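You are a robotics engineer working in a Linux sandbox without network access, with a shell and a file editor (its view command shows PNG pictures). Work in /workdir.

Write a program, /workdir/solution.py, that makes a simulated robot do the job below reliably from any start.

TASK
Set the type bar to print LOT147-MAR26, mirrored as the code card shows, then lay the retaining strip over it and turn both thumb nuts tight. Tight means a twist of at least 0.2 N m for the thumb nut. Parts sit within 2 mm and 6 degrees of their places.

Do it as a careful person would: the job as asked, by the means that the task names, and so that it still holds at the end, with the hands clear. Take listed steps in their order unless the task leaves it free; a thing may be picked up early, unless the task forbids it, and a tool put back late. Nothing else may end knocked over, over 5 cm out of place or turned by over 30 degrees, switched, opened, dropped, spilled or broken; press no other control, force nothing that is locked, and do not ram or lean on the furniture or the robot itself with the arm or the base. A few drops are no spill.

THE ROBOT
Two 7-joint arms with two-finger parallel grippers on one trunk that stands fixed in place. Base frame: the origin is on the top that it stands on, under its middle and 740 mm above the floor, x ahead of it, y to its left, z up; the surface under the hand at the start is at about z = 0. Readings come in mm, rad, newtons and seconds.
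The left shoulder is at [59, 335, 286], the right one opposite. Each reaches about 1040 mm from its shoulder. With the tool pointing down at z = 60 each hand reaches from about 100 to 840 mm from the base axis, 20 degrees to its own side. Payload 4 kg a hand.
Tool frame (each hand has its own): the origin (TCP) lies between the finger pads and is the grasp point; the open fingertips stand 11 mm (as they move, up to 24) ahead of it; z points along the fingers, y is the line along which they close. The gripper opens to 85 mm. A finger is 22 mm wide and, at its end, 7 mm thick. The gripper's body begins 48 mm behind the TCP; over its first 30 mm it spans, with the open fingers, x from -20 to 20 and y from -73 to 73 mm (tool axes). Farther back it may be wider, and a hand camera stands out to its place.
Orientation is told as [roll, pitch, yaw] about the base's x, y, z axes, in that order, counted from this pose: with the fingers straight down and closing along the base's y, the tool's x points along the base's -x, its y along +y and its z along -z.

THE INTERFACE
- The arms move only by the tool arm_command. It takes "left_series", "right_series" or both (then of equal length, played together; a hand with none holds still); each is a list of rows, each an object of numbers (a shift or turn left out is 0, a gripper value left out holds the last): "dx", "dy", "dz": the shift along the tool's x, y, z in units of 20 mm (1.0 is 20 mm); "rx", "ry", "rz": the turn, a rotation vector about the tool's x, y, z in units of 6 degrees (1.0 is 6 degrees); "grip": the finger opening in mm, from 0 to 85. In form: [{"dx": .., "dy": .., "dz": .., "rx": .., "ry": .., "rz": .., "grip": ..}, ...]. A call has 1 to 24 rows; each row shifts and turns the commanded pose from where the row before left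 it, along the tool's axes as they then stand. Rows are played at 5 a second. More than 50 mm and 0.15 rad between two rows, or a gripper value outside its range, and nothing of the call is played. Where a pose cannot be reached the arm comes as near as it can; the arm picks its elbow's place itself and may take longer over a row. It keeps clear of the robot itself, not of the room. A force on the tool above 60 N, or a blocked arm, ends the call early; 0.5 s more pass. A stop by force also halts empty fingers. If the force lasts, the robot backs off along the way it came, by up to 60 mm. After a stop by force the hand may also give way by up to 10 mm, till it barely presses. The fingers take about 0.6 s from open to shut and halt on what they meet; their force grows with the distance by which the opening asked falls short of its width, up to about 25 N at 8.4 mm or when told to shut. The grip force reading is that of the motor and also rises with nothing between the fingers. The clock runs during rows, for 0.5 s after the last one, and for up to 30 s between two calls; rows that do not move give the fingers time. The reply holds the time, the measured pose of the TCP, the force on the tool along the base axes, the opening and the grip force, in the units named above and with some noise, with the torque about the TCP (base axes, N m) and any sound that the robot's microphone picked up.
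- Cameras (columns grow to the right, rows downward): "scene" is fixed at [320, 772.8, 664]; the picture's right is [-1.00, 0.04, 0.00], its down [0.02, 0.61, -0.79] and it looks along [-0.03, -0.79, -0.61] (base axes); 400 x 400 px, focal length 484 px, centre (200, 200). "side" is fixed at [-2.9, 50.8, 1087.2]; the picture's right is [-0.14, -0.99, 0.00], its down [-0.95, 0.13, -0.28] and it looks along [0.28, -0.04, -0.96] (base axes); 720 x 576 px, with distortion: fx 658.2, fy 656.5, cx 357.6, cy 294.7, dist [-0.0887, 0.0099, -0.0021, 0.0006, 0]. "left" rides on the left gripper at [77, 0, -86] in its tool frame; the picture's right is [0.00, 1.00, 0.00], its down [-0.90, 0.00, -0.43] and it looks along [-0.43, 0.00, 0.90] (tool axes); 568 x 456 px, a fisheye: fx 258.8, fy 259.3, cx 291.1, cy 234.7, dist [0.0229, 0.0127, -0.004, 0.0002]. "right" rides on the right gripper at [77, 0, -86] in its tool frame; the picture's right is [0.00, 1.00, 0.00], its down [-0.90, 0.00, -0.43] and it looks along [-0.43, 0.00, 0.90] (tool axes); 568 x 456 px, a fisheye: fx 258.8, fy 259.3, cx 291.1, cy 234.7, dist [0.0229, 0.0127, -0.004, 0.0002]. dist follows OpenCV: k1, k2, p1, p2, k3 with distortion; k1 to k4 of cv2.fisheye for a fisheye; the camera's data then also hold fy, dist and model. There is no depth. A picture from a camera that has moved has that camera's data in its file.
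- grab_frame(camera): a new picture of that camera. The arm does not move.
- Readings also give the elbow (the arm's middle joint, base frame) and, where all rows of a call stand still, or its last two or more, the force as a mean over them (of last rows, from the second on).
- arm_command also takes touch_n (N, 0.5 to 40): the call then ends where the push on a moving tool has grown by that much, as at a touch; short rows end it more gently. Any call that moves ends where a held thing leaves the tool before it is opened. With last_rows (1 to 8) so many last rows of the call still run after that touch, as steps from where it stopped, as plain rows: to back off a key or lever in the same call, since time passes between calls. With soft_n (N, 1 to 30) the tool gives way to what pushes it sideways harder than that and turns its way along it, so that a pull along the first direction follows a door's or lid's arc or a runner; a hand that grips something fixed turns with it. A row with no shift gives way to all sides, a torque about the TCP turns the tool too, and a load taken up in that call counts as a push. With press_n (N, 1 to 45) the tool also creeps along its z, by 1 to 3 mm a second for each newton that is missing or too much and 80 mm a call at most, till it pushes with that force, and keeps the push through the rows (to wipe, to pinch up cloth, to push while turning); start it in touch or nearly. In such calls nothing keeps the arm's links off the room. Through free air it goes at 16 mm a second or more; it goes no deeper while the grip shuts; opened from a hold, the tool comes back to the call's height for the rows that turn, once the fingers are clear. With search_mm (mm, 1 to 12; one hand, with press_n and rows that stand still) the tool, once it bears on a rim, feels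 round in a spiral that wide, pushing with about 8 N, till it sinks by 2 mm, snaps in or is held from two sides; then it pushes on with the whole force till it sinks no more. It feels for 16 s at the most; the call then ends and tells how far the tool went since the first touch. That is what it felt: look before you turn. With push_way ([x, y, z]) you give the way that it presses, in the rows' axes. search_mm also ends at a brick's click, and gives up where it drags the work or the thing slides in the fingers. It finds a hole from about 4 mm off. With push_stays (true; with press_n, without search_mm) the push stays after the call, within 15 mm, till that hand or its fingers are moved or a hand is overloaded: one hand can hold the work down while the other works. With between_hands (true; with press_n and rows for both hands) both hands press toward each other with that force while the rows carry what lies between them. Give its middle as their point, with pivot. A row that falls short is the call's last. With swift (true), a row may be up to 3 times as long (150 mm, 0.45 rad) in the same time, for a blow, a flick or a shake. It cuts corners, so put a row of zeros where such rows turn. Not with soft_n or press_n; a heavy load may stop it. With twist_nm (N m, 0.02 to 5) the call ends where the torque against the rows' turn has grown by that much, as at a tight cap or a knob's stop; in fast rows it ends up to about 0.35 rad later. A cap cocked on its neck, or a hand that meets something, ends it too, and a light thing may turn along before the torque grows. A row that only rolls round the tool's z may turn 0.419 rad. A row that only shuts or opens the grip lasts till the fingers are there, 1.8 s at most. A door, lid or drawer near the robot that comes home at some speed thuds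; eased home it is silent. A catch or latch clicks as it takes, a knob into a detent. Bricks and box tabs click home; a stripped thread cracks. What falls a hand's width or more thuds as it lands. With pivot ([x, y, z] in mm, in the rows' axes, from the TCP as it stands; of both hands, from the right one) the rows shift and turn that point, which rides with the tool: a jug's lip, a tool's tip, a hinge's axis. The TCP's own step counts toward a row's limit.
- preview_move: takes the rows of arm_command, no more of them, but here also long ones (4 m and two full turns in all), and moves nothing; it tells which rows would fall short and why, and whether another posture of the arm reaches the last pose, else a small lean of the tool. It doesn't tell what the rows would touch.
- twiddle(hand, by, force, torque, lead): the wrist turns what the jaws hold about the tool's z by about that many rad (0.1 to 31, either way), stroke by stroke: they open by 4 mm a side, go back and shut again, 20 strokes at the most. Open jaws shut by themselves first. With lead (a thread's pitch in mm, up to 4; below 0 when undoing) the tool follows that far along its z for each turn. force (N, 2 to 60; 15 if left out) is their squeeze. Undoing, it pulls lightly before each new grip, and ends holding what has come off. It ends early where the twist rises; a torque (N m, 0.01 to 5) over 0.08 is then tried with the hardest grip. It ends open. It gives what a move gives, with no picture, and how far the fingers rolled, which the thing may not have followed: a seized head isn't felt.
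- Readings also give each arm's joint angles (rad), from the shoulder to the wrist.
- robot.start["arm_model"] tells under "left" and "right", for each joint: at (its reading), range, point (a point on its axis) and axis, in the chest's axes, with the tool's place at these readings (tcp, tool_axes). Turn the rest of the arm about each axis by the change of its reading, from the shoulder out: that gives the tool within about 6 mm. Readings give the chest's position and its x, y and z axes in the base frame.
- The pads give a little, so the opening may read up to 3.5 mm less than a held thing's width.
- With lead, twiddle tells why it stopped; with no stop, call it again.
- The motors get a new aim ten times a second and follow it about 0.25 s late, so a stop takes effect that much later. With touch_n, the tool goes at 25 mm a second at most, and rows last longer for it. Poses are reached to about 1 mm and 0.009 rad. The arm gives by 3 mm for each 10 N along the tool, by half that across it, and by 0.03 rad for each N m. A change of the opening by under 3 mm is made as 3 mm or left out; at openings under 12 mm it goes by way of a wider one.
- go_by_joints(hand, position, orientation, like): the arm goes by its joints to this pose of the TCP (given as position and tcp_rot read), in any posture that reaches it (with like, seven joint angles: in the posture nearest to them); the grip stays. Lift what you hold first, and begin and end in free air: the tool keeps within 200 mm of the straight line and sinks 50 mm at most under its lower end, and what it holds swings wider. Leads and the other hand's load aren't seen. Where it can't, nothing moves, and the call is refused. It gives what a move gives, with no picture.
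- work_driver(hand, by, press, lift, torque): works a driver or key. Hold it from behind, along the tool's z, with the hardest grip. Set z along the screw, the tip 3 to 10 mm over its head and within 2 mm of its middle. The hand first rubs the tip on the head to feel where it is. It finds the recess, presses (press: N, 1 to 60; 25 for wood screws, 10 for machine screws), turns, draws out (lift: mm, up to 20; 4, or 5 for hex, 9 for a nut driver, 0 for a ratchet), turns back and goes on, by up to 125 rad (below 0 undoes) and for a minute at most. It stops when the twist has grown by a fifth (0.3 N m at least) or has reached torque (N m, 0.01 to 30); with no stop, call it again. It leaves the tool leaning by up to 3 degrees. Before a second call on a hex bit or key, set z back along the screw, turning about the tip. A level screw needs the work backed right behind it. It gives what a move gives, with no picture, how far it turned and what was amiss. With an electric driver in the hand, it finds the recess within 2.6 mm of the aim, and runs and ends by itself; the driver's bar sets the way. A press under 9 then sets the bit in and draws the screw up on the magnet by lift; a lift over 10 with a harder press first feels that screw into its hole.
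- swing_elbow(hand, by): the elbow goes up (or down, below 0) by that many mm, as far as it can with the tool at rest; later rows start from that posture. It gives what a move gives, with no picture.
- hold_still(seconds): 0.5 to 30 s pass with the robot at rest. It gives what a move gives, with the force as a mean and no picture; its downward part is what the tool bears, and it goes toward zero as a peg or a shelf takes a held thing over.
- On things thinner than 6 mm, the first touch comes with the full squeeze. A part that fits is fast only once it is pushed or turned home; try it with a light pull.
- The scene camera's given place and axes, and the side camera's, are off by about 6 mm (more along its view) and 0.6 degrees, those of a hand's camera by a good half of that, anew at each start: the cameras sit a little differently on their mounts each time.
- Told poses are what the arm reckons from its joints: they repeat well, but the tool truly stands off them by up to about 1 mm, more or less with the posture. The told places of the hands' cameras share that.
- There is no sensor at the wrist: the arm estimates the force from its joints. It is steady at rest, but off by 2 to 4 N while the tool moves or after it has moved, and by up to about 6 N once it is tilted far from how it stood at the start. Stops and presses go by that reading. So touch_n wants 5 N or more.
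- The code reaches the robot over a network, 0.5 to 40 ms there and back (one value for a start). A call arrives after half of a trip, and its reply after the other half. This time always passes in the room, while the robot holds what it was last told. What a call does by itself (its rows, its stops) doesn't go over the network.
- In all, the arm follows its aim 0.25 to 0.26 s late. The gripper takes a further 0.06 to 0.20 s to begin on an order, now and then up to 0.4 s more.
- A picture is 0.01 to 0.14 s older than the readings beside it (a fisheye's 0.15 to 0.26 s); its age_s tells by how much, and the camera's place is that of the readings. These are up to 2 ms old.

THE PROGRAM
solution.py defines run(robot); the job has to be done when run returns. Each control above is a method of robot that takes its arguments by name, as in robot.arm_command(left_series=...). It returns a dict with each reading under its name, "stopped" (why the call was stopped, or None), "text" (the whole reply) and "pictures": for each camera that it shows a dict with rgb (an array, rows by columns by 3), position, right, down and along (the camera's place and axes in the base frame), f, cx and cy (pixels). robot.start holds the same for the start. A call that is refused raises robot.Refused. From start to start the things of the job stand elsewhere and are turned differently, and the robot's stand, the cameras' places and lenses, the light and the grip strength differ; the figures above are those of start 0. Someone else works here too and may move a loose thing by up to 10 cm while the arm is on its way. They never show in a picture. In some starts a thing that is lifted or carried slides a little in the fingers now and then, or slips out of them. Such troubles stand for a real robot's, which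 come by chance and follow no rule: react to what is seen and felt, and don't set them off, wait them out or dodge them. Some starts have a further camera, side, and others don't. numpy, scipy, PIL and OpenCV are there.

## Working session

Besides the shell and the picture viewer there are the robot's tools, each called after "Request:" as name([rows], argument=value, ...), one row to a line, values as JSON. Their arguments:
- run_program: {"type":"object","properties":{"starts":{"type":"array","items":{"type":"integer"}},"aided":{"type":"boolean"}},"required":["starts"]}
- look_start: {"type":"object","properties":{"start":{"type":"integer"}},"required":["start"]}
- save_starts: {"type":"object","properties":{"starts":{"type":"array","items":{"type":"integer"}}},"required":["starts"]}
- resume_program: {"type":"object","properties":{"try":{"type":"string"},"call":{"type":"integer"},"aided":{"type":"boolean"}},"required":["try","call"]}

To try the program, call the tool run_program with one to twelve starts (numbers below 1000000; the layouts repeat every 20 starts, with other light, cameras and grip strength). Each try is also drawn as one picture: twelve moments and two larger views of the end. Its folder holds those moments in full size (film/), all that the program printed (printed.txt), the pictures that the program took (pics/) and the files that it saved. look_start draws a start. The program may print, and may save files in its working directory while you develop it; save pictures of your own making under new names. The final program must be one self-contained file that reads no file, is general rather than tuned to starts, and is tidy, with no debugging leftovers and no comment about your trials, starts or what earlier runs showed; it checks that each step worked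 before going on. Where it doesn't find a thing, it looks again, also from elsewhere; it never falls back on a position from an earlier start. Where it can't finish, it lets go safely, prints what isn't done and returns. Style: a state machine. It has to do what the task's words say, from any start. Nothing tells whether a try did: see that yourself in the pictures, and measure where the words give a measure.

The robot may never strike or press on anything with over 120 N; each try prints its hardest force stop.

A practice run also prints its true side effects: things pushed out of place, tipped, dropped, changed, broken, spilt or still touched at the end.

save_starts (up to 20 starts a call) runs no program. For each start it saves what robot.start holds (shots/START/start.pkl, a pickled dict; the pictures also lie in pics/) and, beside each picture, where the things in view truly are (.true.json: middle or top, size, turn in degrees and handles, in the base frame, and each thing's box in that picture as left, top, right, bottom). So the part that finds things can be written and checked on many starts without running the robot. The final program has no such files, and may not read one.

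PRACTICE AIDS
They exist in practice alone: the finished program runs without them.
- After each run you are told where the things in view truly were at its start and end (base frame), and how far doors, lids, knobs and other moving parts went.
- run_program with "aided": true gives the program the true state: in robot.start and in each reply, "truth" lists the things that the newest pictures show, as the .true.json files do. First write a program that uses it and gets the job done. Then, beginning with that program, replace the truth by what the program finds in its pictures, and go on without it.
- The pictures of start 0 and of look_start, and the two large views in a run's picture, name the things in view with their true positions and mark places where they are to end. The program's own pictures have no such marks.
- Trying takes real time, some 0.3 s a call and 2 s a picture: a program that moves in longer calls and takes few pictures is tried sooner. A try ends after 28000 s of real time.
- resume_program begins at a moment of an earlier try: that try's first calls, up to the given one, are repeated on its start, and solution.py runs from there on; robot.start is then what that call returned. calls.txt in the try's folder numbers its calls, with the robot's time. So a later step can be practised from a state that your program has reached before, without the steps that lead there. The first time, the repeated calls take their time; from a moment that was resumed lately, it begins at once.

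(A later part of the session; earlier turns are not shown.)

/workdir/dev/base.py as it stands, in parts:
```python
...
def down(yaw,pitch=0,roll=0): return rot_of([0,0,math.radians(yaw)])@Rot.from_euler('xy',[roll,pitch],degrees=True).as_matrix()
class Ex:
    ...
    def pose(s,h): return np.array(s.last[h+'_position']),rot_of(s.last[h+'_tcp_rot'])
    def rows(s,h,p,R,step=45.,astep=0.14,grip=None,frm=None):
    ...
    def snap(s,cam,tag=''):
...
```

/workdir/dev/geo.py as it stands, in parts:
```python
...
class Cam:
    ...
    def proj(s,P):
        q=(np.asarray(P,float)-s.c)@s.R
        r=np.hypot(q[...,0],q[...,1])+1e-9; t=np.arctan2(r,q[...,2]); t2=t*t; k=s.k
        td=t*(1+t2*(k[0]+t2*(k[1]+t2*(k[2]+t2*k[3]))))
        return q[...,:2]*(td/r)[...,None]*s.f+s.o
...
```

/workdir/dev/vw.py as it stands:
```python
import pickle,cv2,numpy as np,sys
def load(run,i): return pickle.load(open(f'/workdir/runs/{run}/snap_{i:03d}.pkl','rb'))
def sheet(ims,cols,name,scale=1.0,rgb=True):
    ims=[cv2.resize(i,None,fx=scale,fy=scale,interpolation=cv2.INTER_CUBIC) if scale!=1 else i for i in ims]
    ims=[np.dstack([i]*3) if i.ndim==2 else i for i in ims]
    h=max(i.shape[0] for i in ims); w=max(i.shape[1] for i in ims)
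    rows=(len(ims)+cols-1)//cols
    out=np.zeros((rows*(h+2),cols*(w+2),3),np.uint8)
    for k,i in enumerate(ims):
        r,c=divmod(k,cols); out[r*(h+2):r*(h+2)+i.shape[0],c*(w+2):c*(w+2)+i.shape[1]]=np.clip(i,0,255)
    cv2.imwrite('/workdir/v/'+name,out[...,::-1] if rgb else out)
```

```bash
cd /workdir; cat > dev/ex3.py <<'E'
def run(robot):
    e=Ex(robot); h='right'
    p,R=e.pose(h); st=dict(p=p,R=R); log=[]
    def cmd(rows,tag,**kw):
        for r in rows:
            st['p']=st['p']+st['R']@np.array([r.get(k,0) for k in('dx','dy','dz')])*20
            st['R']=st['R']@Rot.from_rotvec(np.radians([6*r.get(k,0) for k in('rx','ry','rz')])).as_matrix()
        e.last=robot.arm_command(**{h+'_series':rows+[dict(dx=0)]*2},**kw)
        q,Q=e.pose(h)
        log.append((tag,st['p'].copy(),st['R'].copy(),q,Q))
        print(tag,'cmd',st['p'].round(2),'meas',q,'err',(q-st['p']).round(1),(1000*Rot.from_matrix(Q@st['R'].T).as_rotvec()).round(0))
    cmd(e.rows(h,np.array([215.,-60,110]),down(-90),frm=(st['p'],st['R'])),'go')
    rng=np.random.default_rng(0)
    for d in [1.3,-1,1.5,-1.2,2,-2.3,2.6,-2.2,3,-3.3,4,-4.3,6,-6.3,10,-10.3,0.55,0.55,-0.7,-0.7,0.8,0.8,-0.4,-0.4,-0.4,-0.4]:
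        cmd([dict(dx=d/20)],'x %.2f'%d)
    for d in [5,5,5,5,-20,2,2,2,2,-8,1,1,1,-3]:
        cmd([dict(dz=d/20)],'z %.2f'%d)
    for i in range(8):
        cmd([dict(dx=0.2,dy=0.2),dict(dx=-0.2,dy=-0.2)],'outback')
    for i in range(8):
        cmd([dict(dx=0.2,dy=0.2,dz=-.2,rz=.5),dict(dx=0),dict(rz=-.5),dict(dx=-0.2,dy=-0.2,dz=.2)],'outback2')
    for d in [.6,-.7,1,-1.1,1.5,-1.6,2,-2.1,3,-3.1,.2,.2,.2,.2]:
        cmd([dict(rz=d/6)],'rz %.2f'%d)
    for i in range(6):
        cmd([dict(dz=.05)]*20,'slow down'); cmd([dict(dz=-1)],'up')
    pickle.dump(log,open('log.pkl','wb'))
E
cat dev/base.py dev/ex3.py > solution.py
```

```text
(no output)
```

Request:
run_program(starts=[0], aided=true)

```text
start 0: the program ran to its end; ended at 126 s after 83 calls; force stops 0; side effects: none; picture: runs/005_start0/film.png
truly, at the start (base frame, mm): letter l slug middle [297.0, -284.0, 21.0], turned -86.0 degrees; letter o slug middle [239.0, -285.0, 21.0], turned -93.0 degrees; letter t slug middle [299.0, 251.0, 21.0], turned 84.0 degrees; figure one slug middle [351.0, 200.0, 21.0], turned -96.0 degrees; figure four slug middle [240.0, -373.0, 21.0], turned -91.0 degrees; figure seven slug middle [305.0, 295.0, 21.0], turned -101.0 degrees; dash slug middle [368.0, 331.0, 21.0], turned -92.0 degrees; letter m slug middle [356.0, 244.0, 21.0], turned -101.0 degrees; letter a slug middle [310.0, 339.0, 21.0], turned -94.0 degrees; letter r slug middle [296.0, -240.0, 21.0], turned 96.0 degrees; figure two slug middle [238.0, -241.0, 21.0], turned 94.0 degrees; figure six slug middle [362.0, 288.0, 21.0], turned -94.0 degrees; retaining strip middle [395.0, 0.0, 16.0], turned -90.0 degrees; thumb nut middle [304.0, 24.0, 6.0], turned 51.0 degrees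; thumb nut middle [473.0, -123.0, 6.0], turned -83.0 degrees; code card middle [605.0, 205.0, 133.0], turned -80.0 degrees
truly, at the end (base frame, mm): letter l slug middle [297.0, -284.0, 21.0], turned -86.0 degrees; letter o slug middle [239.0, -285.0, 21.0], turned -93.0 degrees; letter t slug middle [299.0, 251.0, 21.0], turned 84.0 degrees; figure one slug middle [351.0, 200.0, 21.0], turned -96.0 degrees; figure four slug middle [240.0, -373.0, 21.0], turned -91.0 degrees; figure seven slug middle [305.0, 295.0, 21.0], turned -101.0 degrees; dash slug middle [368.0, 331.0, 21.0], turned -92.0 degrees; letter m slug middle [356.0, 244.0, 21.0], turned -101.0 degrees; letter a slug middle [310.0, 339.0, 21.0], turned -94.0 degrees; letter r slug middle [296.0, -240.0, 21.0], turned 96.0 degrees; figure two slug middle [238.0, -241.0, 21.0], turned 94.0 degrees; figure six slug middle [362.0, 288.0, 21.0], turned -94.0 degrees; retaining strip middle [395.0, 0.0, 16.0], turned -90.0 degrees; thumb nut middle [304.0, 24.0, 6.0], turned 51.0 degrees; thumb nut middle [473.0, -123.0, 6.0], turned -83.0 degrees; strip rest middle [395.0, 0.0, 6.0], turned -90.0 degrees
.1  0.4 -0.5] [ 1. -2. -3.]
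outback2 cmd [215.  -60.8 110. ] meas [215.1 -60.2 109.5] err [ 0.1  0.6 -0.5] [ 1. -2. -5.]
rz 0.60 cmd [215.  -60.8 110. ] meas [215.1 -60.2 109.5] err [ 0.1  0.6 -0.5] [ 1. -2.  5.]
rz -0.70 cmd [215.  -60.8 110. ] meas [215.1 -60.2 109.4] err [ 0.1  0.6 -0.6] [ 2. -2.  2.]
rz 1.00 cmd [215.  -60.8 110. ] meas [215.1 -60.2 109.4] err [ 0.1  0.6 -0.6] [ 2. -2.  2.]
rz -1.10 cmd [215.  -60.8 110. ] meas [215.  -60.2 109.4] err [-0.   0.6 -0.6] [ 1. -2.  0.]
rz 1.50 cmd [215.  -60.8 110. ] meas [215.  -60.2 109.3] err [-0.   0.6 -0.7] [ 2. -2.  0.]
rz -1.60 cmd [215.  -60.8 110. ] meas [215.  -60.2 109.3] err [-0.   0.6 -0.7] [ 2. -2. -1.]
rz 2.00 cmd [215.  -60.8 110. ] meas [215.  -60.3 109.2] err [-0.   0.5 -0.8] [ 2. -2.  1.]
rz -2.10 cmd [215.  -60.8 110. ] meas [215.  -60.3 109.2] err [-0.   0.5 -0.8] [ 2. -2. -0.]
rz 3.00 cmd [215.  -60.8 110. ] meas [215.  -60.4 109. ] err [-0.   0.4 -1. ] [ 2. -2. -2.]
rz -3.10 cmd [215.  -60.8 110. ] meas [215.2 -60.4 109.8] err [ 0.2  0.4 -0.2] [ 2. -2.  0.]
rz 0.20 cmd [215.  -60.8 110. ] meas [215.1 -60.5 109.7] err [ 0.1  0.3 -0.3] [ 2. -2.  4.]
rz 0.20 cmd [215.  -60.8 110. ] meas [215.1 -60.5 109.7] err [ 0.1  0.3 -0.3] [ 2. -2. -2.]
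rz 0.20 cmd [215.  -60.8 110. ] meas [215.1 -60.5 109.7] err [ 0.1  0.3 -0.3] [ 2. -2.  2.]
rz 0.20 cmd [215.  -60.8 110. ] meas [215.1 -60.5 109.7] err [ 0.1  0.3 -0.3] [ 2. -2.  5.]
slow down cmd [215.  -60.8  90. ] meas [215.4 -60.5  89.4] err [ 0.4  0.3 -0.6] [ 2. -2. -3.]
up cmd [215.  -60.8 110. ] meas [215.1 -60.5 109.5] err [ 0.1  0.3 -0.5] [ 2. -2. -3.]
slow down cmd [215.  -60.8  90. ] meas [215.  -60.5  89.9] err [-0.   0.3 -0.1] [ 2. -2. -3.]
up cmd [215.  -60.8 110. ] meas [215.4 -60.1 109.6] err [ 0.4  0.7 -0.4] [ 2. -2. -3.]
slow down cmd [215.  -60.8  90. ] meas [215.3 -60.5  89. ] err [ 0.3  0.3 -1. ] [ 2. -2. -3.]
up cmd [215.  -60.8 110. ] meas [215.6 -60.3 109.5] err [ 0.6  0.5 -0.5] [ 2. -2. -3.]
slow down cmd [215.  -60.8  90. ] meas [214.8 -60.6  89.4] err [-0.2  0.2 -0.6] [ 2. -2. -3.]
up cmd [215.  -60.8 110. ] meas [215.8 -60.2 109.5] err [ 0.8  0.6 -0.5] [ 2. -2. -3.]
slow down cmd [215.  -60.8  90. ] meas [215.2 -60.4  89.1] err [ 0.2  0.4 -0.9] [ 2. -2. -3.]
up cmd [215.  -60.8 110. ] meas [215.6 -60.6 109.9] err [ 0.6  0.2 -0.1] [ 2. -2. -3.]
slow down cmd [215.  -60.8  90. ] meas [215.2 -60.3  89.3] err [ 0.2  0.5 -0.7] [ 2. -2. -3.]
up cmd [215.  -60.8 110. ] meas [215.4 -60.3 109.7] err [ 0.4  0.5 -0.3] [ 2. -2. -3.]
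```

```bash
cd /workdir; cat runs/005*/printed.txt
```

```text
go cmd [215. -60. 110.] meas [214.9 -60.  109.6] err [-0.1 -0.  -0.4] [ 0.  0. -5.]
x 1.30 cmd [215.  -58.7 110. ] meas [215.4 -58.1 109.7] err [ 0.4  0.6 -0.3] [-0. -2. -3.]
x -1.00 cmd [215.  -59.7 110. ] meas [215.1 -59.3 109.6] err [ 0.1  0.4 -0.4] [-0. -2. -3.]
x 1.50 cmd [215.  -58.2 110. ] meas [215.3 -57.4 109.4] err [ 0.3  0.8 -0.6] [-0. -2. -3.]
x -1.20 cmd [215.  -59.4 110. ] meas [215.4 -58.5 109.5] err [ 0.4  0.9 -0.5] [-0. -2. -3.]
x 2.00 cmd [215.  -57.4 110. ] meas [215.5 -56.7 109.4] err [ 0.5  0.7 -0.6] [-0. -2. -3.]
x -2.30 cmd [215.  -59.7 110. ] meas [215.4 -58.6 109.5] err [ 0.4  1.1 -0.5] [ 2. -2. -3.]
x 2.60 cmd [215.  -57.1 110. ] meas [215.4 -56.7 109.4] err [ 0.4  0.4 -0.6] [-0. -2. -3.]
x -2.20 cmd [215.  -59.3 110. ] meas [215.3 -58.8 109.5] err [ 0.3  0.5 -0.5] [-0. -2. -3.]
x 3.00 cmd [215.  -56.3 110. ] meas [215.1 -55.8 109.1] err [ 0.1  0.5 -0.9] [-0. -2. -3.]
x -3.30 cmd [215.  -59.6 110. ] meas [215.2 -58.7 109.4] err [ 0.2  0.9 -0.6] [-0. -2. -3.]
x 4.00 cmd [215.  -55.6 110. ] meas [215.4 -55.3 109.5] err [ 0.4  0.3 -0.5] [ 2. -2. -3.]
x -4.30 cmd [215.  -59.9 110. ] meas [215.2 -59.2 109.2] err [ 0.2  0.7 -0.8] [-0. -2. -3.]
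x 6.00 cmd [215.  -53.9 110. ] meas [215.7 -53.7 109.5] err [ 0.7  0.2 -0.5] [-0. -2. -3.]
x -6.30 cmd [215.  -60.2 110. ] meas [215.3 -59.8 109.4] err [ 0.3  0.4 -0.6] [-0. -2. -3.]
x 10.00 cmd [215.  -50.2 110. ] meas [215.  -49.6 109.8] err [-0.   0.6 -0.2] [-0. -2. -3.]
x -10.30 cmd [215.  -60.5 110. ] meas [214.9 -60.5 109.6] err [-0.1 -0.  -0.4] [ 2. -2. -3.]
x 0.55 cmd [215.   -59.95 110.  ] meas [215.  -59.3 109.4] err [-0.   0.6 -0.6] [-0. -2. -3.]
x 0.55 cmd [215.  -59.4 110. ] meas [215.  -59.3 109.4] err [-0.   0.1 -0.6] [-0. -2. -3.]
x -0.70 cmd [215.  -60.1 110. ] meas [215.  -59.3 109.4] err [-0.   0.8 -0.6] [-0. -2. -3.]
x -0.70 cmd [215.  -60.8 110. ] meas [214.8 -60.4 109.5] err [-0.2  0.4 -0.5] [-0. -2. -3.]
x 0.80 cmd [215. -60. 110.] meas [214.9 -59.3 109.3] err [-0.1  0.7 -0.7] [-0. -2. -3.]
x 0.80 cmd [215.  -59.2 110. ] meas [214.9 -58.4 109.6] err [-0.1  0.8 -0.4] [-0. -2. -3.]
x -0.40 cmd [215.  -59.6 110. ] meas [214.8 -59.4 109.3] err [-0.2  0.2 -0.7] [-0. -2. -3.]
x -0.40 cmd [215. -60. 110.] meas [214.8 -59.4 109.2] err [-0.2  0.6 -0.8] [-0. -2. -3.]
x -0.40 cmd [215.  -60.4 110. ] meas [214.8 -59.4 109.2] err [-0.2  1.  -0.8] [-0. -2. -3.]
x -0.40 cmd [215.  -60.8 110. ] meas [214.9 -60.5 109.2] err [-0.1  0.3 -0.8] [-0. -2. -3.]
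z 5.00 cmd [215.  -60.8 105. ] meas [215.3 -60.1 104.6] err [ 0.3  0.7 -0.4] [-0. -2. -3.]
z 5.00 cmd [215.  -60.8 100. ] meas [215.5 -60.7  99.6] err [ 0.5  0.1 -0.4] [ 0.  0. -3.]
z 5.00 cmd [215.  -60.8  95. ] meas [215.7 -60.2  94.4] err [ 0.7  0.6 -0.6] [-0. -2. -3.]
z 5.00 cmd [215.  -60.8  90. ] meas [214.7 -60.9  89.4] err [-0.3 -0.1 -0.6] [ 0.  0. -3.]
z -20.00 cmd [215.  -60.8 110. ] meas [215.  -60.2 109.3] err [-0.   0.6 -0.7] [-0. -2. -3.]
z 2.00 cmd [215.  -60.8 108. ] meas [215.3 -60.1 107.6] err [ 0.3  0.7 -0.4] [-0. -2. -3.]
z 2.00 cmd [215.  -60.8 106. ] meas [215.1 -60.3 105.4] err [ 0.1  0.5 -0.6] [-0. -2. -3.]
z 2.00 cmd [215.  -60.8 104. ] meas [215.1 -60.3 103.6] err [ 0.1  0.5 -0.4] [-0. -2. -3.]
z 2.00 cmd [215.  -60.8 102. ] meas [215.3 -60.1 101.6] err [ 0.3  0.7 -0.4] [-0. -2. -3.]
z -8.00 cmd [215.  -60.8 110. ] meas [215.  -60.7 109.5] err [-0.   0.1 -0.5] [ 2. -2. -3.]
z 1.00 cmd [215.  -60.8 109. ] meas [214.9 -60.7 108.3] err [-0.1  0.1 -0.7] [-0. -2. -3.]
z 1.00 cmd [215.  -60.8 108. ] meas [215.1 -60.5 107.4] err [ 0.1  0.3 -0.6] [-0. -2. -3.]
z 1.00 cmd [215.  -60.8 107. ] meas [214.9 -60.7 106.4] err [-0.1  0.1 -0.6] [-0. -2. -3.]
z -3.00 cmd [215.  -60.8 110. ] meas [214.9 -60.6 109.3] err [-0.1  0.2 -0.7] [-0. -2. -3.]
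outback cmd [215.  -60.8 110. ] meas [215.3 -60.1 109.5] err [ 0.3  0.7 -0.5] [-0. -2. -3.]
outback cmd [215.  -60.8 110. ] meas [215.2 -59.9 109.4] err [ 0.2  0.9 -0.6] [-0. -2. -3.]
outback cmd [215.  -60.8 110. ] meas [215.4 -60.6 109.7] err [ 0.4  0.2 -0.3] [-0. -2. -3.]
outback cmd [215.  -60.8 110. ] meas [215.5 -59.9 109.7] err [ 0.5  0.9 -0.3] [-0. -2. -3.]
outback cmd [215.  -60.8 110. ] meas [215.1 -60.1 109.8] err [ 0.1  0.7 -0.2] [-0. -2. -3.]
outback cmd [215.  -60.8 110. ] meas [215.6 -60.6 109.2] err [ 0.6  0.2 -0.8] [-0. -2. -3.]
outback cmd [215.  -60.8 110. ] meas [215.2 -59.9 108.9] err [ 0.2  0.9 -1.1] [-0. -2. -3.]
outback cmd [215.  -60.8 110. ] meas [215.4 -60.6 109.5] err [ 0.4  0.2 -0.5] [-0. -2. -3.]
outback2 cmd [215.  -60.8 110. ] meas [215.5 -60.4 109.1] err [ 0.5  0.4 -0.9] [ 2. -2. -2.]
outback2 cmd [215.  -60.8 110. ] meas [215.1 -60.2 109.4] err [ 0.1  0.6 -0.6] [0. 0. 4.]
outback2 cmd [215.  -60.8 110. ] meas [215.1 -60.5 109.5] err [ 0.1  0.3 -0.5] [ 2. -2. -3.]
outback2 cmd [215.  -60.8 110. ] meas [215.2 -60.5 109.2] err [ 0.2  0.3 -0.8] [ 2. -2. -3.]
outback2 cmd [215.  -60.8 110. ] meas [215.2 -60.6 109.8] err [ 0.2  0.2 -0.2] [ 4. -2. -2.]
outback2 cmd [215.  -60.8 110. ] meas [215.1 -60.6 109.7] err [ 0.1  0.2 -0.3] [ 2. -1.  2.]
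outback2 cmd [215.  -60.8 110. ] meas [214.9 -60.4 109.5] err [-0.1  0.4 -0.5] [ 1. -2. -3.]
outback2 cmd [215.  -60.8 110. ] meas [215.1 -60.2 109.5] err [ 0.1  0.6 -0.5] [ 1. -2. -5.]
rz 0.60 cmd [215.  -60.8 110. ] meas [215.1 -60.2 109.5] err [ 0.1  0.6 -0.5] [ 1. -2.  5.]
rz -0.70 cmd [215.  -60.8 110. ] meas [215.1 -60.2 109.4] err [ 0.1  0.6 -0.6] [ 2. -2.  2.]
rz 1.00 cmd [215.  -60.8 110. ] meas [215.1 -60.2 109.4] err [ 0.1  0.6 -0.6] [ 2. -2.  2.]
rz -1.10 cmd [215.  -60.8 110. ] meas [215.  -60.2 109.4] err [-0.   0.6 -0.6] [ 1. -2.  0.]
rz 1.50 cmd [215.  -60.8 110. ] meas [215.  -60.2 109.3] err [-0.   0.6 -0.7] [ 2. -2.  0.]
rz -1.60 cmd [215.  -60.8 110. ] meas [215.  -60.2 109.3] err [-0.   0.6 -0.7] [ 2. -2. -1.]
rz 2.00 cmd [215.  -60.8 110. ] meas [215.  -60.3 109.2] err [-0.   0.5 -0.8] [ 2. -2.  1.]
rz -2.10 cmd [215.  -60.8 110. ] meas [215.  -60.3 109.2] err [-0.   0.5 -0.8] [ 2. -2. -0.]
rz 3.00 cmd [215.  -60.8 110. ] meas [215.  -60.4 109. ] err [-0.   0.4 -1. ] [ 2. -2. -2.]
rz -3.10 cmd [215.  -60.8 110. ] meas [215.2 -60.4 109.8] err [ 0.2  0.4 -0.2] [ 2. -2.  0.]
rz 0.20 cmd [215.  -60.8 110. ] meas [215.1 -60.5 109.7] err [ 0.1  0.3 -0.3] [ 2. -2.  4.]
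rz 0.20 cmd [215.  -60.8 110. ] meas [215.1 -60.5 109.7] err [ 0.1  0.3 -0.3] [ 2. -2. -2.]
rz 0.20 cmd [215.  -60.8 110. ] meas [215.1 -60.5 109.7] err [ 0.1  0.3 -0.3] [ 2. -2.  2.]
rz 0.20 cmd [215.  -60.8 110. ] meas [215.1 -60.5 109.7] err [ 0.1  0.3 -0.3] [ 2. -2.  5.]
slow down cmd [215.  -60.8  90. ] meas [215.4 -60.5  89.4] err [ 0.4  0.3 -0.6] [ 2. -2. -3.]
up cmd [215.  -60.8 110. ] meas [215.1 -60.5 109.5] err [ 0.1  0.3 -0.5] [ 2. -2. -3.]
slow down cmd [215.  -60.8  90. ] meas [215.  -60.5  89.9] err [-0.   0.3 -0.1] [ 2. -2. -3.]
up cmd [215.  -60.8 110. ] meas [215.4 -60.1 109.6] err [ 0.4  0.7 -0.4] [ 2. -2. -3.]
slow down cmd [215.  -60.8  90. ] meas [215.3 -60.5  89. ] err [ 0.3  0.3 -1. ] [ 2. -2. -3.]
up cmd [215.  -60.8 110. ] meas [215.6 -60.3 109.5] err [ 0.6  0.5 -0.5] [ 2. -2. -3.]
slow down cmd [215.  -60.8  90. ] meas [214.8 -60.6  89.4] err [-0.2  0.2 -0.6] [ 2. -2. -3.]
up cmd [215.  -60.8 110. ] meas [215.8 -60.2 109.5] err [ 0.8  0.6 -0.5] [ 2. -2. -3.]
slow down cmd [215.  -60.8  90. ] meas [215.2 -60.4  89.1] err [ 0.2  0.4 -0.9] [ 2. -2. -3.]
up cmd [215.  -60.8 110. ] meas [215.6 -60.6 109.9] err [ 0.6  0.2 -0.1] [ 2. -2. -3.]
slow down cmd [215.  -60.8  90. ] meas [215.2 -60.3  89.3] err [ 0.2  0.5 -0.7] [ 2. -2. -3.]
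up cmd [215.  -60.8 110. ] meas [215.4 -60.3 109.7] err [ 0.4  0.5 -0.3] [ 2. -2. -3.]
```

```bash
cd /workdir/dev; cat > edge.py <<'E'
from geo import *
from scipy.ndimage import gaussian_filter1d
def pieces(segs,maxlen=13):
    out=[]
    for a,b in segs:
        a=np.array(a,float);b=np.array(b,float)
        n=int(np.ceil(np.linalg.norm(b-a)/maxlen))
        for i in range(n): out.append((a+(b-a)*i/n,a+(b-a)*(i+1)/n))
    return np.array(out)
def valid_mask(rgb):
    h,w=rgb.shape[:2]; v,u=np.mgrid[:h,:w]
    m=(np.hypot(u-291,v-235)<285)&(u>3)&(u<w-4)&(v>3)&(v<h-4)
    m&=~((v>270)&(abs(u-291)>75))&(v<392)
    return m
def measure(cam,S,w,mask=None,n=12,img=None):
    t=np.linspace(0.1,0.9,n)[None,:,None]
    P=S[:,:1]*(1-t)+S[:,1:]*t
    uv=cam.proj(P); tg=np.gradient(uv,axis=1); tg/=np.linalg.norm(tg,axis=-1,keepdims=True)
    nr=np.stack([-tg[...,1],tg[...,0]],-1)
    o=np.arange(-w-1,w+1.01,0.25)
    G=(uv[:,:,None]+nr[:,:,None]*o[:,None]).astype(np.float32)
    img=cam.rgb.astype(np.float32) if img is None else img
    pr=cv2.remap(img,G[...,0].reshape(len(S)*n,-1),G[...,1].reshape(len(S)*n,-1),cv2.INTER_CUBIC).reshape(len(S),n,len(o),-1).mean(1)
    g=np.linalg.norm(gaussian_filter1d(pr,1.5,axis=1,order=1,mode='nearest'),axis=-1)*4
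    pk=np.zeros_like(g); pk[:,1:-1]=np.where((g[:,1:-1]>=g[:,:-2])&(g[:,1:-1]>g[:,2:]),g[:,1:-1],0)
    k=np.argmax(pk*np.exp(-0.5*(o/(w*0.6))**2)*(abs(o)<=w),1).clip(1,len(o)-2); i=np.arange(len(S))
    l,m,r=g[i,k-1],g[i,k],g[i,k+1]
    off=o[k]+0.25*0.5*(l-r)/np.minimum(l-2*m+r,-1e-6)
    mid=cam.proj(S.mean(1)); nm=nr.mean(1)
    ok=pk[i,k]>3
    if mask is not None:
        q=uv.round().astype(int); ins=(q[...,0]>=0)&(q[...,0]<mask.shape[1])&(q[...,1]>=0)&(q[...,1]<mask.shape[0])
        ok&=(ins&mask[q[...,1].clip(0,mask.shape[0]-1),q[...,0].clip(0,mask.shape[1]-1)]).all(1)
    return mid+nm*off[:,None],nm,m,ok
E
cat > ba.py <<'E'
from vw import *; from edge import *
from scipy.optimize import least_squares
R='004_start0'
P=[load(R,i) for i in range(19)]
mask=valid_mask(P[0]['rgb'])
def model(g):
    pitch,pw,pl,L,W=g
    S=[]
    for i in range(12):
        y=(i-5.5)*pitch
        for s in(-1,1):
            S.append(((-pl/2,y+s*pw/2,0),(pl/2,y+s*pw/2,0)))
            S.append(((s*pl/2,y-pw/2,0),(s*pl/2,y+pw/2,0)))
    for s in(-1,1):
        for j in range(2): S.append(((-W/2+j*W/2,s*L/2,0),(j*W/2,s*L/2,0)))
        for j in range(14): S.append(((s*W/2,-L/2+j*L/14,0),(s*W/2,-L/2+(j+1)*L/14,0)))
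    return np.array(S,float)
N=len(P)
x=np.r_[-1,-.5,4.5,0,0,0, 215,0,32,0, 17,15.4,25.2,284,44, np.zeros(6*N)]
def cams(x):
    C=[]
    for k,p in enumerate(P):
        c=Cam(p,x[:6]); e=x[15+6*k:21+6*k]; c.c=c.c+e[:3]; c.R=Rot.from_rotvec(e[3:]/1000).as_matrix()@c.R; C.append(c)
    return C
def world(x): return model(x[10:15])@Rot.from_euler('z',x[9]).as_matrix().T+x[6:9]
for w in (4,3,2,1.5,1.2):
    S=world(x); M=[measure(c,S,w,mask) for c in cams(x)]
    def res(x,flat=True):
        S=world(x).mean(1)
        r=[((c.proj(S)-m[0])*m[1]).sum(1)[m[3]] for c,m in zip(cams(x),M)]
        if not flat: return r
        r=np.concatenate(r)/0.25
        return np.r_[np.sign(r)*np.sqrt(np.log1p((r/w)**2))*w,x[15:]/np.tile([.4,.4,.4,1,1,1],N)]
    x=least_squares(res,x,max_nfev=12,x_scale='jac').x
    print(w,x[:3].round(2),np.degrees(x[3:6]).round(3),x[6:15].round(3),np.median(abs(np.concatenate(res(x,False)))))
for k in range(N): print(P[k]['tcp'],np.degrees(P[k]['rpy'][2]).round(),x[15+6*k:21+6*k].round(2),np.median(abs(res(x,False)[k])).round(2),M[k][3].sum())
np.save('x004.npy',x)
ims=[]
for k in (2,8,14):
    c=cams(x)[k]; im=cv2.resize(c.rgb,None,fx=3,fy=3,interpolation=cv2.INTER_CUBIC)
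    for a,b in world(x):
        cv2.polylines(im,[((c.proj(np.linspace(a,b,5))*3+1)*16).astype(np.int32)],False,(255,0,0),1,cv2.LINE_AA,4)
    for q in M[k][0][M[k][3]]: cv2.circle(im,tuple((q*3+1).round().astype(int)),2,(0,255,0),-1)
    ims.append(im[:1100,600:1150] if k<14 else np.rot90(im[400:950,300:1400]))
sheet(ims,3,'a.png')
E
time python3 ba.py
```

```text
4 [ -1.05 -11.09  27.51] [-0.037 -0.05  -0.16 ] [ 2.15785e+02 -1.60000e-02  6.96900e+00 -1.00000e-03  1.69680e+01
  1.59680e+01  2.52190e+01  2.84144e+02  4.43710e+01] 0.21177760008204727
3 [ -1.09 -11.22  27.88] [-0.021 -0.039 -0.162] [ 2.15797e+02 -1.00000e-02  6.19000e+00 -1.00000e-03  1.69650e+01
  1.62910e+01  2.53340e+01  2.84650e+02  4.44840e+01] 0.20070124498879147
2 [-1.12 -9.71 24.48] [-0.055 -0.032 -0.159] [ 2.15792e+02 -1.80000e-02  9.85500e+00 -1.00000e-03  1.69690e+01
  1.64420e+01  2.53560e+01  2.84780e+02  4.45200e+01] 0.20354708180557282
1.5 [-1.13 -9.75 23.85] [-0.145 -0.034 -0.132] [ 2.15789e+02 -5.40000e-02  1.02580e+01 -2.00000e-03  1.70440e+01
  1.68490e+01  2.54030e+01  2.85487e+02  4.46030e+01] 0.1720001245531631
1.2 [ -1.05 -13.87  32.21] [-0.183 -0.051 -0.126] [ 2.15787e+02 -1.70000e-02  1.01600e+00 -2.00000e-03  1.71000e+01
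  1.70820e+01  2.53920e+01  2.85188e+02  4.45830e+01] 0.13065387731802078
[214.5 -99.4  69.8] -90.0 [-0.01  0.24 -0.25 -0.06  0.08  0.05] 0.11 46
[ 215.1 -100.5  110.3] -90.0 [ 0.06  0.31 -0.02  0.2  -0.02  0.26] 0.11 53
[215.  -19.3  69.7] -90.0 [-0.05  0.39 -0.09  0.45  0.11  0.85] 0.13 71
[214.8  60.   70.5] -90.0 [-0.06 -0.05 -0.17 -0.25  0.09  0.32] 0.09 61
[215.2  58.9 150.2] -90.0 [ 0.11 -0.71  0.1  -1.02 -0.13  0.36] 0.12 79
[244.9  20.   99.5] -90.0 [ 0.12 -0.48  0.18 -0.43 -0.12  0.79] 0.13 77
[200.  -59.8 109.9] 180.0 [ 0.42  0.28  0.14 -0.8  -0.09  0.15] 0.17 80
[215.5 -59.6  71.2] 90.0 [-0.19 -0.1  -0.51  0.05  0.2   0.17] 0.09 62
[215.   19.8  69.3] 90.0 [ 0.14  0.36 -0.4  -0.26 -0.02  0.01] 0.11 74
[214.9  99.9  70.4] 90.0 [-0.08 -0.54 -0.09 -0.6   0.13 -0.1 ] 0.12 43
[215.2 -60.3 149.1] 90.0 [-0.21  0.29  0.12  0.58  0.27  0.07] 0.14 79
[185.3   0.4 100.2] 90.0 [-0.46  0.09  0.59 -0.63  0.5  -0.36] 0.21 76
[200.2 -49.8 100.7] -135.0 [ 0.13  0.43 -0.34  0.07 -0.43 -0.55] 0.11 75
[249.7 -50.4 100. ] -45.0 [-0.14 -0.42  0.96  0.07  0.26  0.19] 0.23 69
[292.3   0.3 149.5] -0.0 [ 0.22  0.57  0.66 -0.01 -0.23 -0.5 ] 0.1 80
[259.2 -60.3  70.4] -0.0 [-0.47 -0.03  0.05 -1.86  0.13 -0.69] 0.19 71
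[260.2  59.8  69.8] 0.0 [-0.1  -0.59 -0.16  0.96  0.18 -0.67] 0.2 73
[291.9   0.7 100.2] -0.0 [ 0.06  0.32 -0.15 -0.52 -0.03 -0.47] 0.14 80
[ 330.5 -119.7   59.6] 0.0 [ 0.51 -0.36 -0.61 -0.55 -0.45  0.14] 0.1 26
real	0m34.888s
user	0m40.992s
sys	0m0.314s
```

View /workdir/v/a.png

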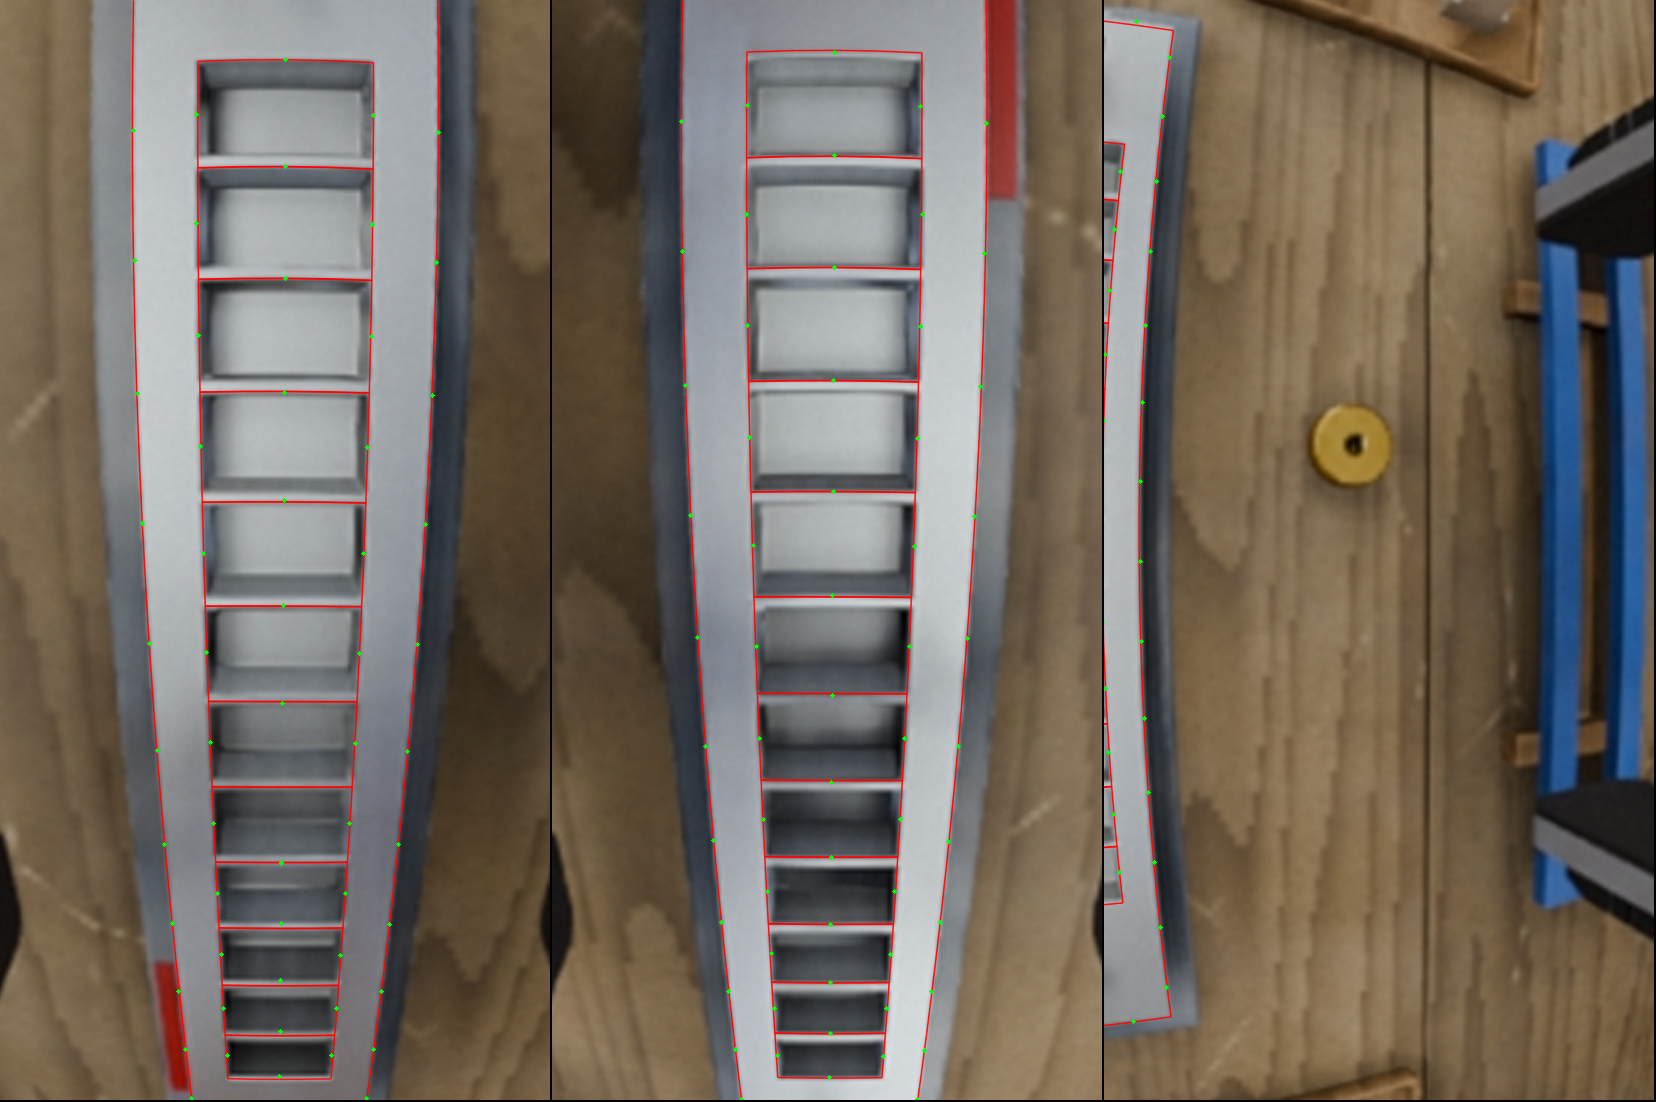

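```bash
cd /workdir/dev; python3 - <<'E'
s=open('edge.py').read()
s=s.replace("def measure(cam,S,w,mask=None,n=12,img=None):","def measure(cam,S,w,mask=None,n=12,img=None,pol=True):")
s=s.replace("    g=np.linalg.norm(gaussian_filter1d(pr,1.5,axis=1,order=1,mode='nearest'),axis=-1)*4\n","    g=gaussian_filter1d(pr,1.5,axis=1,order=1,mode='nearest')*4\n    g=-g.mean(-1) if pol else np.linalg.norm(g,axis=-1)\n")
open('edge.py','w').write(s)
s=open('ba.py').read()
a=s.index("    S=[]"); b=s.index("    return np.array(S,float)")
s=s[:a]+'''    S=[]
    for i in range(12):
        y=(i-5.5)*pitch
        c=[(-pl/2,y-pw/2,0),(-pl/2,y+pw/2,0),(pl/2,y+pw/2,0),(pl/2,y-pw/2,0)]
        S+=[(c[j],c[(j+1)%4]) for j in range(4)]
    c=np.array([(-W/2,-L/2,0),(W/2,-L/2,0),(W/2,L/2,0),(-W/2,L/2,0)])
    for j,n in enumerate((2,14,2,14)):
        q=np.linspace(c[j],c[(j+1)%4],n+1); S+=list(zip(q[:-1],q[1:]))
'''+s[b:]
s=s.replace("return np.r_[np.sign(r)","return np.r_[(x[8]-32)*10,np.sign(r)")
open('ba.py','w').write(s)
E
python3 ba.py
```

```text
4 [-1.07 -0.66  5.51] [-0.087 -0.041 -0.182] [ 2.15843e+02  2.23000e-01  3.20000e+01 -1.00000e-03  1.70070e+01
  1.53070e+01  2.51640e+01  2.83625e+02  4.41890e+01] 0.1674676248115694
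3 [-1.09 -0.66  5.5 ] [-0.088 -0.035 -0.181] [ 2.15844e+02  2.20000e-01  3.20000e+01 -1.00000e-03  1.70050e+01
  1.53160e+01  2.51640e+01  2.83619e+02  4.41850e+01] 0.16516207254216603
2 [-1.08 -0.69  5.5 ] [-0.098 -0.037 -0.178] [ 2.15840e+02  2.29000e-01  3.20000e+01 -1.00000e-03  1.70030e+01
  1.53160e+01  2.51610e+01  2.83611e+02  4.41850e+01] 0.16030075675204905
1.5 [-1.09 -0.71  5.5 ] [-0.105 -0.035 -0.175] [ 2.15837e+02  2.38000e-01  3.20000e+01 -1.00000e-03  1.70010e+01
  1.53140e+01  2.51610e+01  2.83605e+02  4.41890e+01] 0.15994546272432175
1.2 [-1.08 -0.74  5.5 ] [-0.113 -0.037 -0.174] [ 2.15833e+02  2.45000e-01  3.20000e+01 -1.00000e-03  1.70000e+01
  1.53140e+01  2.51610e+01  2.83609e+02  4.41940e+01] 0.15417643392123162
[214.5 -99.4  69.8] -90.0 [ 0.05 -0.05 -0.08  0.26  0.03  0.15] 0.12 47
[ 215.1 -100.5  110.3] -90.0 [ 0.2   0.14 -0.11  0.25 -0.15  0.31] 0.13 53
[215.  -19.3  69.7] -90.0 [-0.   -0.24  0.21 -0.46  0.09  0.9 ] 0.12 72
[214.8  60.   70.5] -90.0 [-0.09  0.24 -0.02  0.04  0.1   0.36] 0.12 62
[215.2  58.9 150.2] -90.0 [ 0.09 -0.21  0.03 -0.08 -0.09  0.41] 0.19 80
[244.9  20.   99.5] -90.0 [-0.07 -0.09  0.15  0.22  0.07  0.39] 0.17 79
[200.  -59.8 109.9] 180.0 [ 0.11  0.16  0.18 -0.74  0.13  0.13] 0.19 76
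[215.5 -59.6  71.2] 90.0 [-0.07 -0.17 -0.08  0.01  0.1   0.16] 0.16 63
[215.   19.8  69.3] 90.0 [ 0.19 -0.1  -0.15 -0.38 -0.07  0.03] 0.17 74
[214.9  99.9  70.4] 90.0 [-0.08 -0.17 -0.07 -0.16  0.12 -0.09] 0.14 47
[215.2 -60.3 149.1] 90.0 [-0.14  0.23  0.07  0.38  0.18  0.02] 0.2 79
[185.3   0.4 100.2] 90.0 [-0.11  0.3   0.05 -0.57  0.12 -0.32] 0.22 80
[200.2 -49.8 100.7] -135.0 [ 0.01  0.14 -0.02 -0.73 -0.45 -0.49] 0.14 75
[249.7 -50.4 100. ] -45.0 [ 0.06  0.01  0.03 -0.42  0.01  0.02] 0.15 72
[292.3   0.3 149.5] -0.0 [ 0.15  0.13  0.08  0.09 -0.16 -0.51] 0.08 80
[259.2 -60.3  70.4] -0.0 [-0.28 -0.03  0.07 -0.97 -0.12 -0.41] 0.22 77
[260.2  59.8  69.8] 0.0 [-0.09  0.   -0.08  0.08  0.09 -0.64] 0.2 74
[291.9   0.7 100.2] -0.0 [-0.05 -0.2  -0.11 -0.48  0.07 -0.41] 0.13 80
[ 330.5 -119.7   59.6] 0.0 [ 0.13 -0.09 -0.17 -0.38 -0.2  -0.  ] 0.18 27
```

View /workdir/v/a.png

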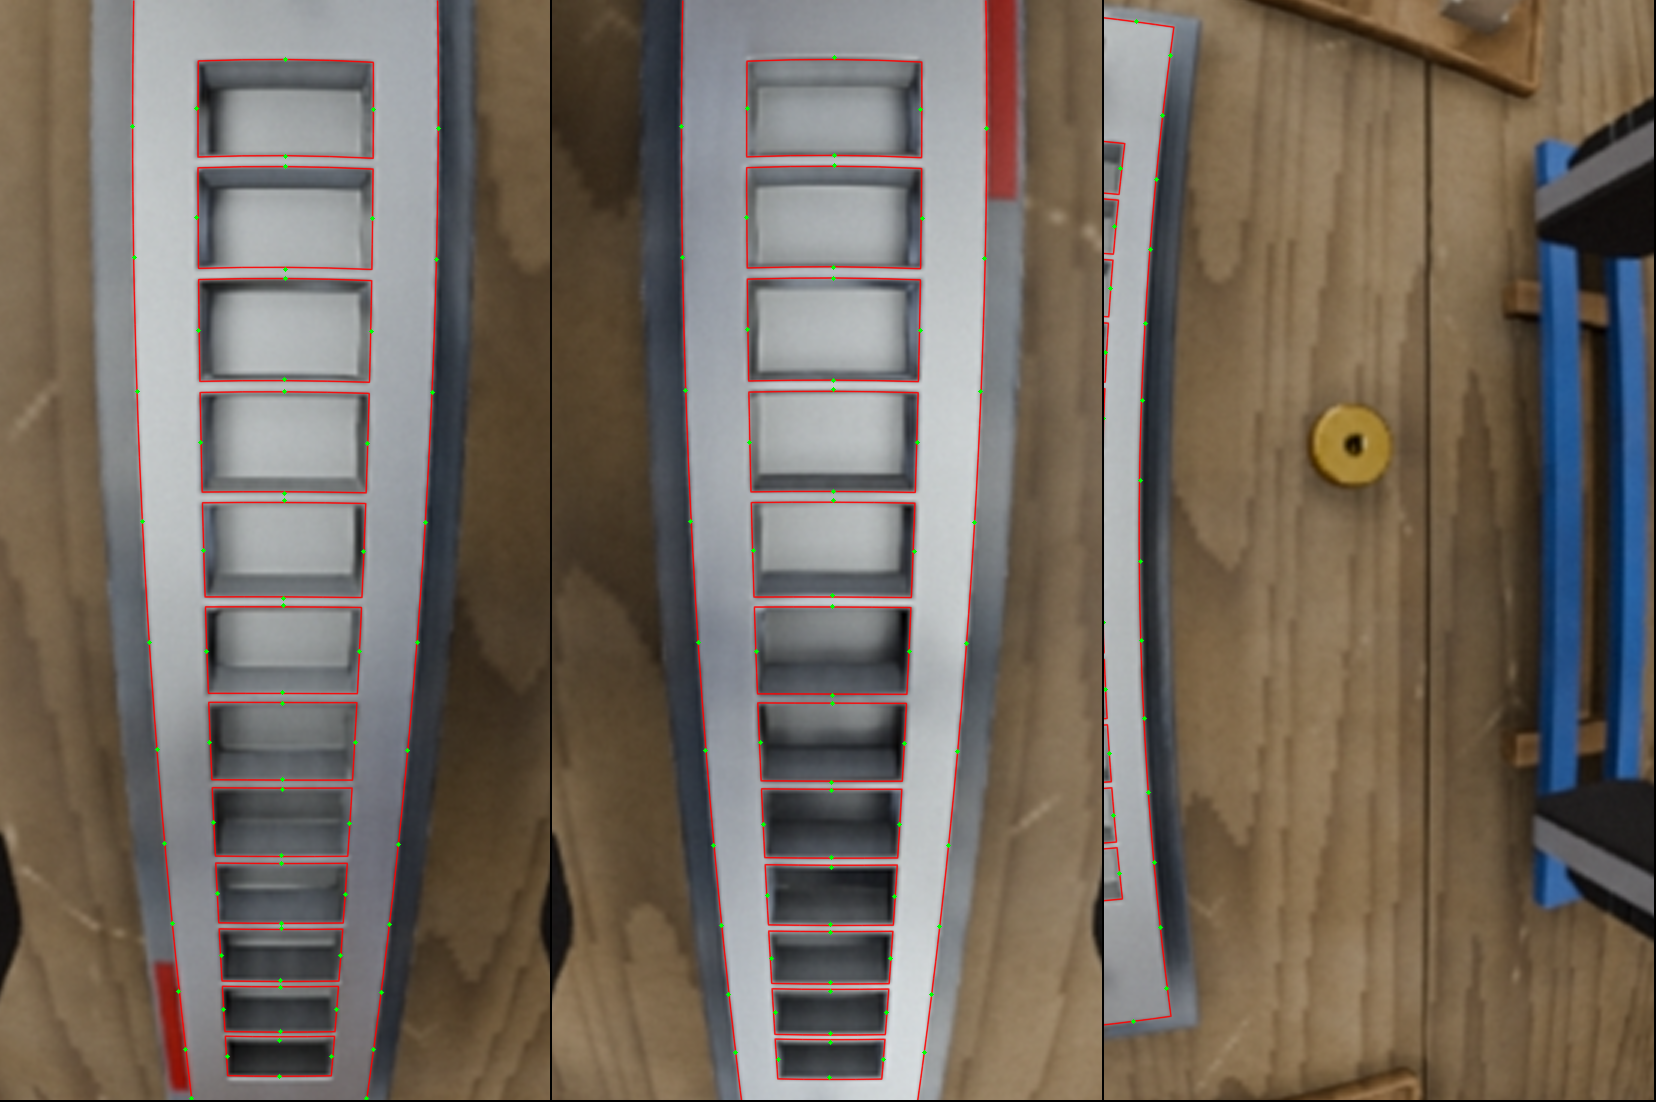

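```bash
cd /workdir; cat > dev/base2.py <<'E'
class Ex2(Ex):
    def __init__(s,robot):
        Ex.__init__(s,robot); s.cmd={h:s.pose(h) for h in('left','right')}
    def show(s,h,tag):
        L=s.last
        print(tag,L[h+'_position'],L[h+'_tcp_rot'],'F',L[h+'_ft_force'],'T',L[h+'_ft_torque'],'w',L[h+'_gripper_width'],L[h+'_grasp_force'],'t',L['time'],L['stopped'],{k:v for k,v in L.items() if not k.startswith(('left_','right_','chest','text','time','stopped','pictures','truth','left j','right j'))})
    def mv(s,h,p,R=None,step=45.,grip=None,still=0,tag=None,**kw):
        p=np.array(p,float); R=s.cmd[h][1] if R is None else R
        rows=s.rows(h,p,R,step,grip=grip,frm=s.cmd[h])+[dict(dx=0.)]*still
        for i in range(0,len(rows),24):
            s.last=s.r.arm_command(**{h+'_series':rows[i:i+24]},**kw)
            if s.last['stopped']: break
        q,Q=s.pose(h)
        if s.last['stopped']: s.cmd[h]=(np.r_[p[:2],q[2]],R)
        else: s.cmd[h]=(p+0.25*(q-p)*(np.linalg.norm(q-p)<1.2),R)
        if tag: s.show(h,tag)
    def raw(s,h,rows,tag,**kw):
        s.last=s.r.arm_command(**{h+'_series':rows},**kw); s.show(h,tag); s.cmd[h]=(s.pose(h)[0],s.cmd[h][1])
    def fine(s,h,p,R=None,tol=0.25):
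        p=np.array(p,float)
        s.mv(h,p,R,still=2)
        for k in range(8):
            if np.abs(s.pose(h)[0]-p)[:2].max()<tol: break
            s.last=s.r.arm_command(**{h+'_series':[dict(dz=-.15)]}); s.cmd[h]=(s.cmd[h][0]+[0,0,3],s.cmd[h][1]); s.mv(h,p,still=2)
        s.show(h,'fine%d'%k)
    def true(s,h,name):
        r=s.snap(h,name)
        print('   TRUE',[t for t in r['truth'] if name in t['name']])
E
cat > dev/ex4.py <<'E'
def run(robot):
    e=Ex2(robot); h='right'; off=np.array([.8,.25,0]); B=np.array([215.83,.24,0])
    e.mv('left',[300,520,280],down(30))
    for (x,y) in [(297,-262),(239,-262),(297,-330),(239,-350)]:
        e.mv(h,[x,y-77,80],down(-90),still=2); e.snap(h,'glyph')
    e.mv(h,[215,-70,100],down(-90),grip=0)
    for p in [(215+17,-110),(215,-124)]:
        e.mv(h,[p[0]+.8,p[1],90]); e.mv(h,[p[0]+.8,p[1],50],step=2,touch_n=5,tag='touch')
        e.mv(h,[p[0]+.8,p[1],90])
    e.mv(h,[215,-124,100],grip=36)
    def slug(name,x,y,yaw,k,dx=0,dy=0,search=False):
        R=down(yaw); u=R[:,0]; p=np.array([x,y,43.5])+off+3*u
        e.mv(h,p+[0,0,60],R,grip=36); e.mv(h,p,step=20,still=2,tag='at'); e.snap(h,'open')
        e.raw(h,[dict(grip=0.)],'closed'); e.mv(h,p+[0,0,70],still=2,tag='lift'); e.true(h,name)
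        q=B+[dx,(k-5.5)*17+3+dy,0]
        e.mv(h,q+[50,0,110],down(-90)); e.mv(h,q+[50,0,78],still=2); e.snap(h,'beside')
        e.mv(h,q+[0,0,110]); e.fine(h,q+[0,0,74]); e.true(h,name)
        e.mv(h,q+[0,0,52],step=2,touch_n=6,tag='down'); e.true(h,name)
        if search:
            e.raw(h,[dict(dx=0.)]*2,'search',press_n=8,search_mm=3); e.true(h,name)
        e.raw(h,[dict(grip=30.)],'open'); e.mv(h,e.cmd[h][0]+[0,0,50],still=2); e.true(h,name)
    slug('letter l',297,-284,-86,0)
    slug('letter o',239,-285,-93,1,dy=1.5,search=True)
    slug('figure four',240,-373,-91,2,dx=-1.2,dy=1,search=True)
    p=np.array([395,0,36.5])+off
    e.mv(h,p+[0,0,70],down(-90),grip=58,still=2); e.snap(h,'strip'); e.mv(h,p,step=20,still=2); e.snap(h,'strip')
    e.raw(h,[dict(grip=0.)],'closed'); e.mv(h,p+[0,0,70],still=2,tag='lift'); e.true(h,'strip')
    e.mv(h,B+[0,0,105]); e.fine(h,B+[0,0,84]); e.true(h,'strip')
    e.mv(h,B+[0,0,50],step=2,touch_n=8,tag='down'); e.true(h,'strip')
E
cat dev/base.py dev/base2.py dev/ex4.py > solution.py
```

```text
(no output)
```

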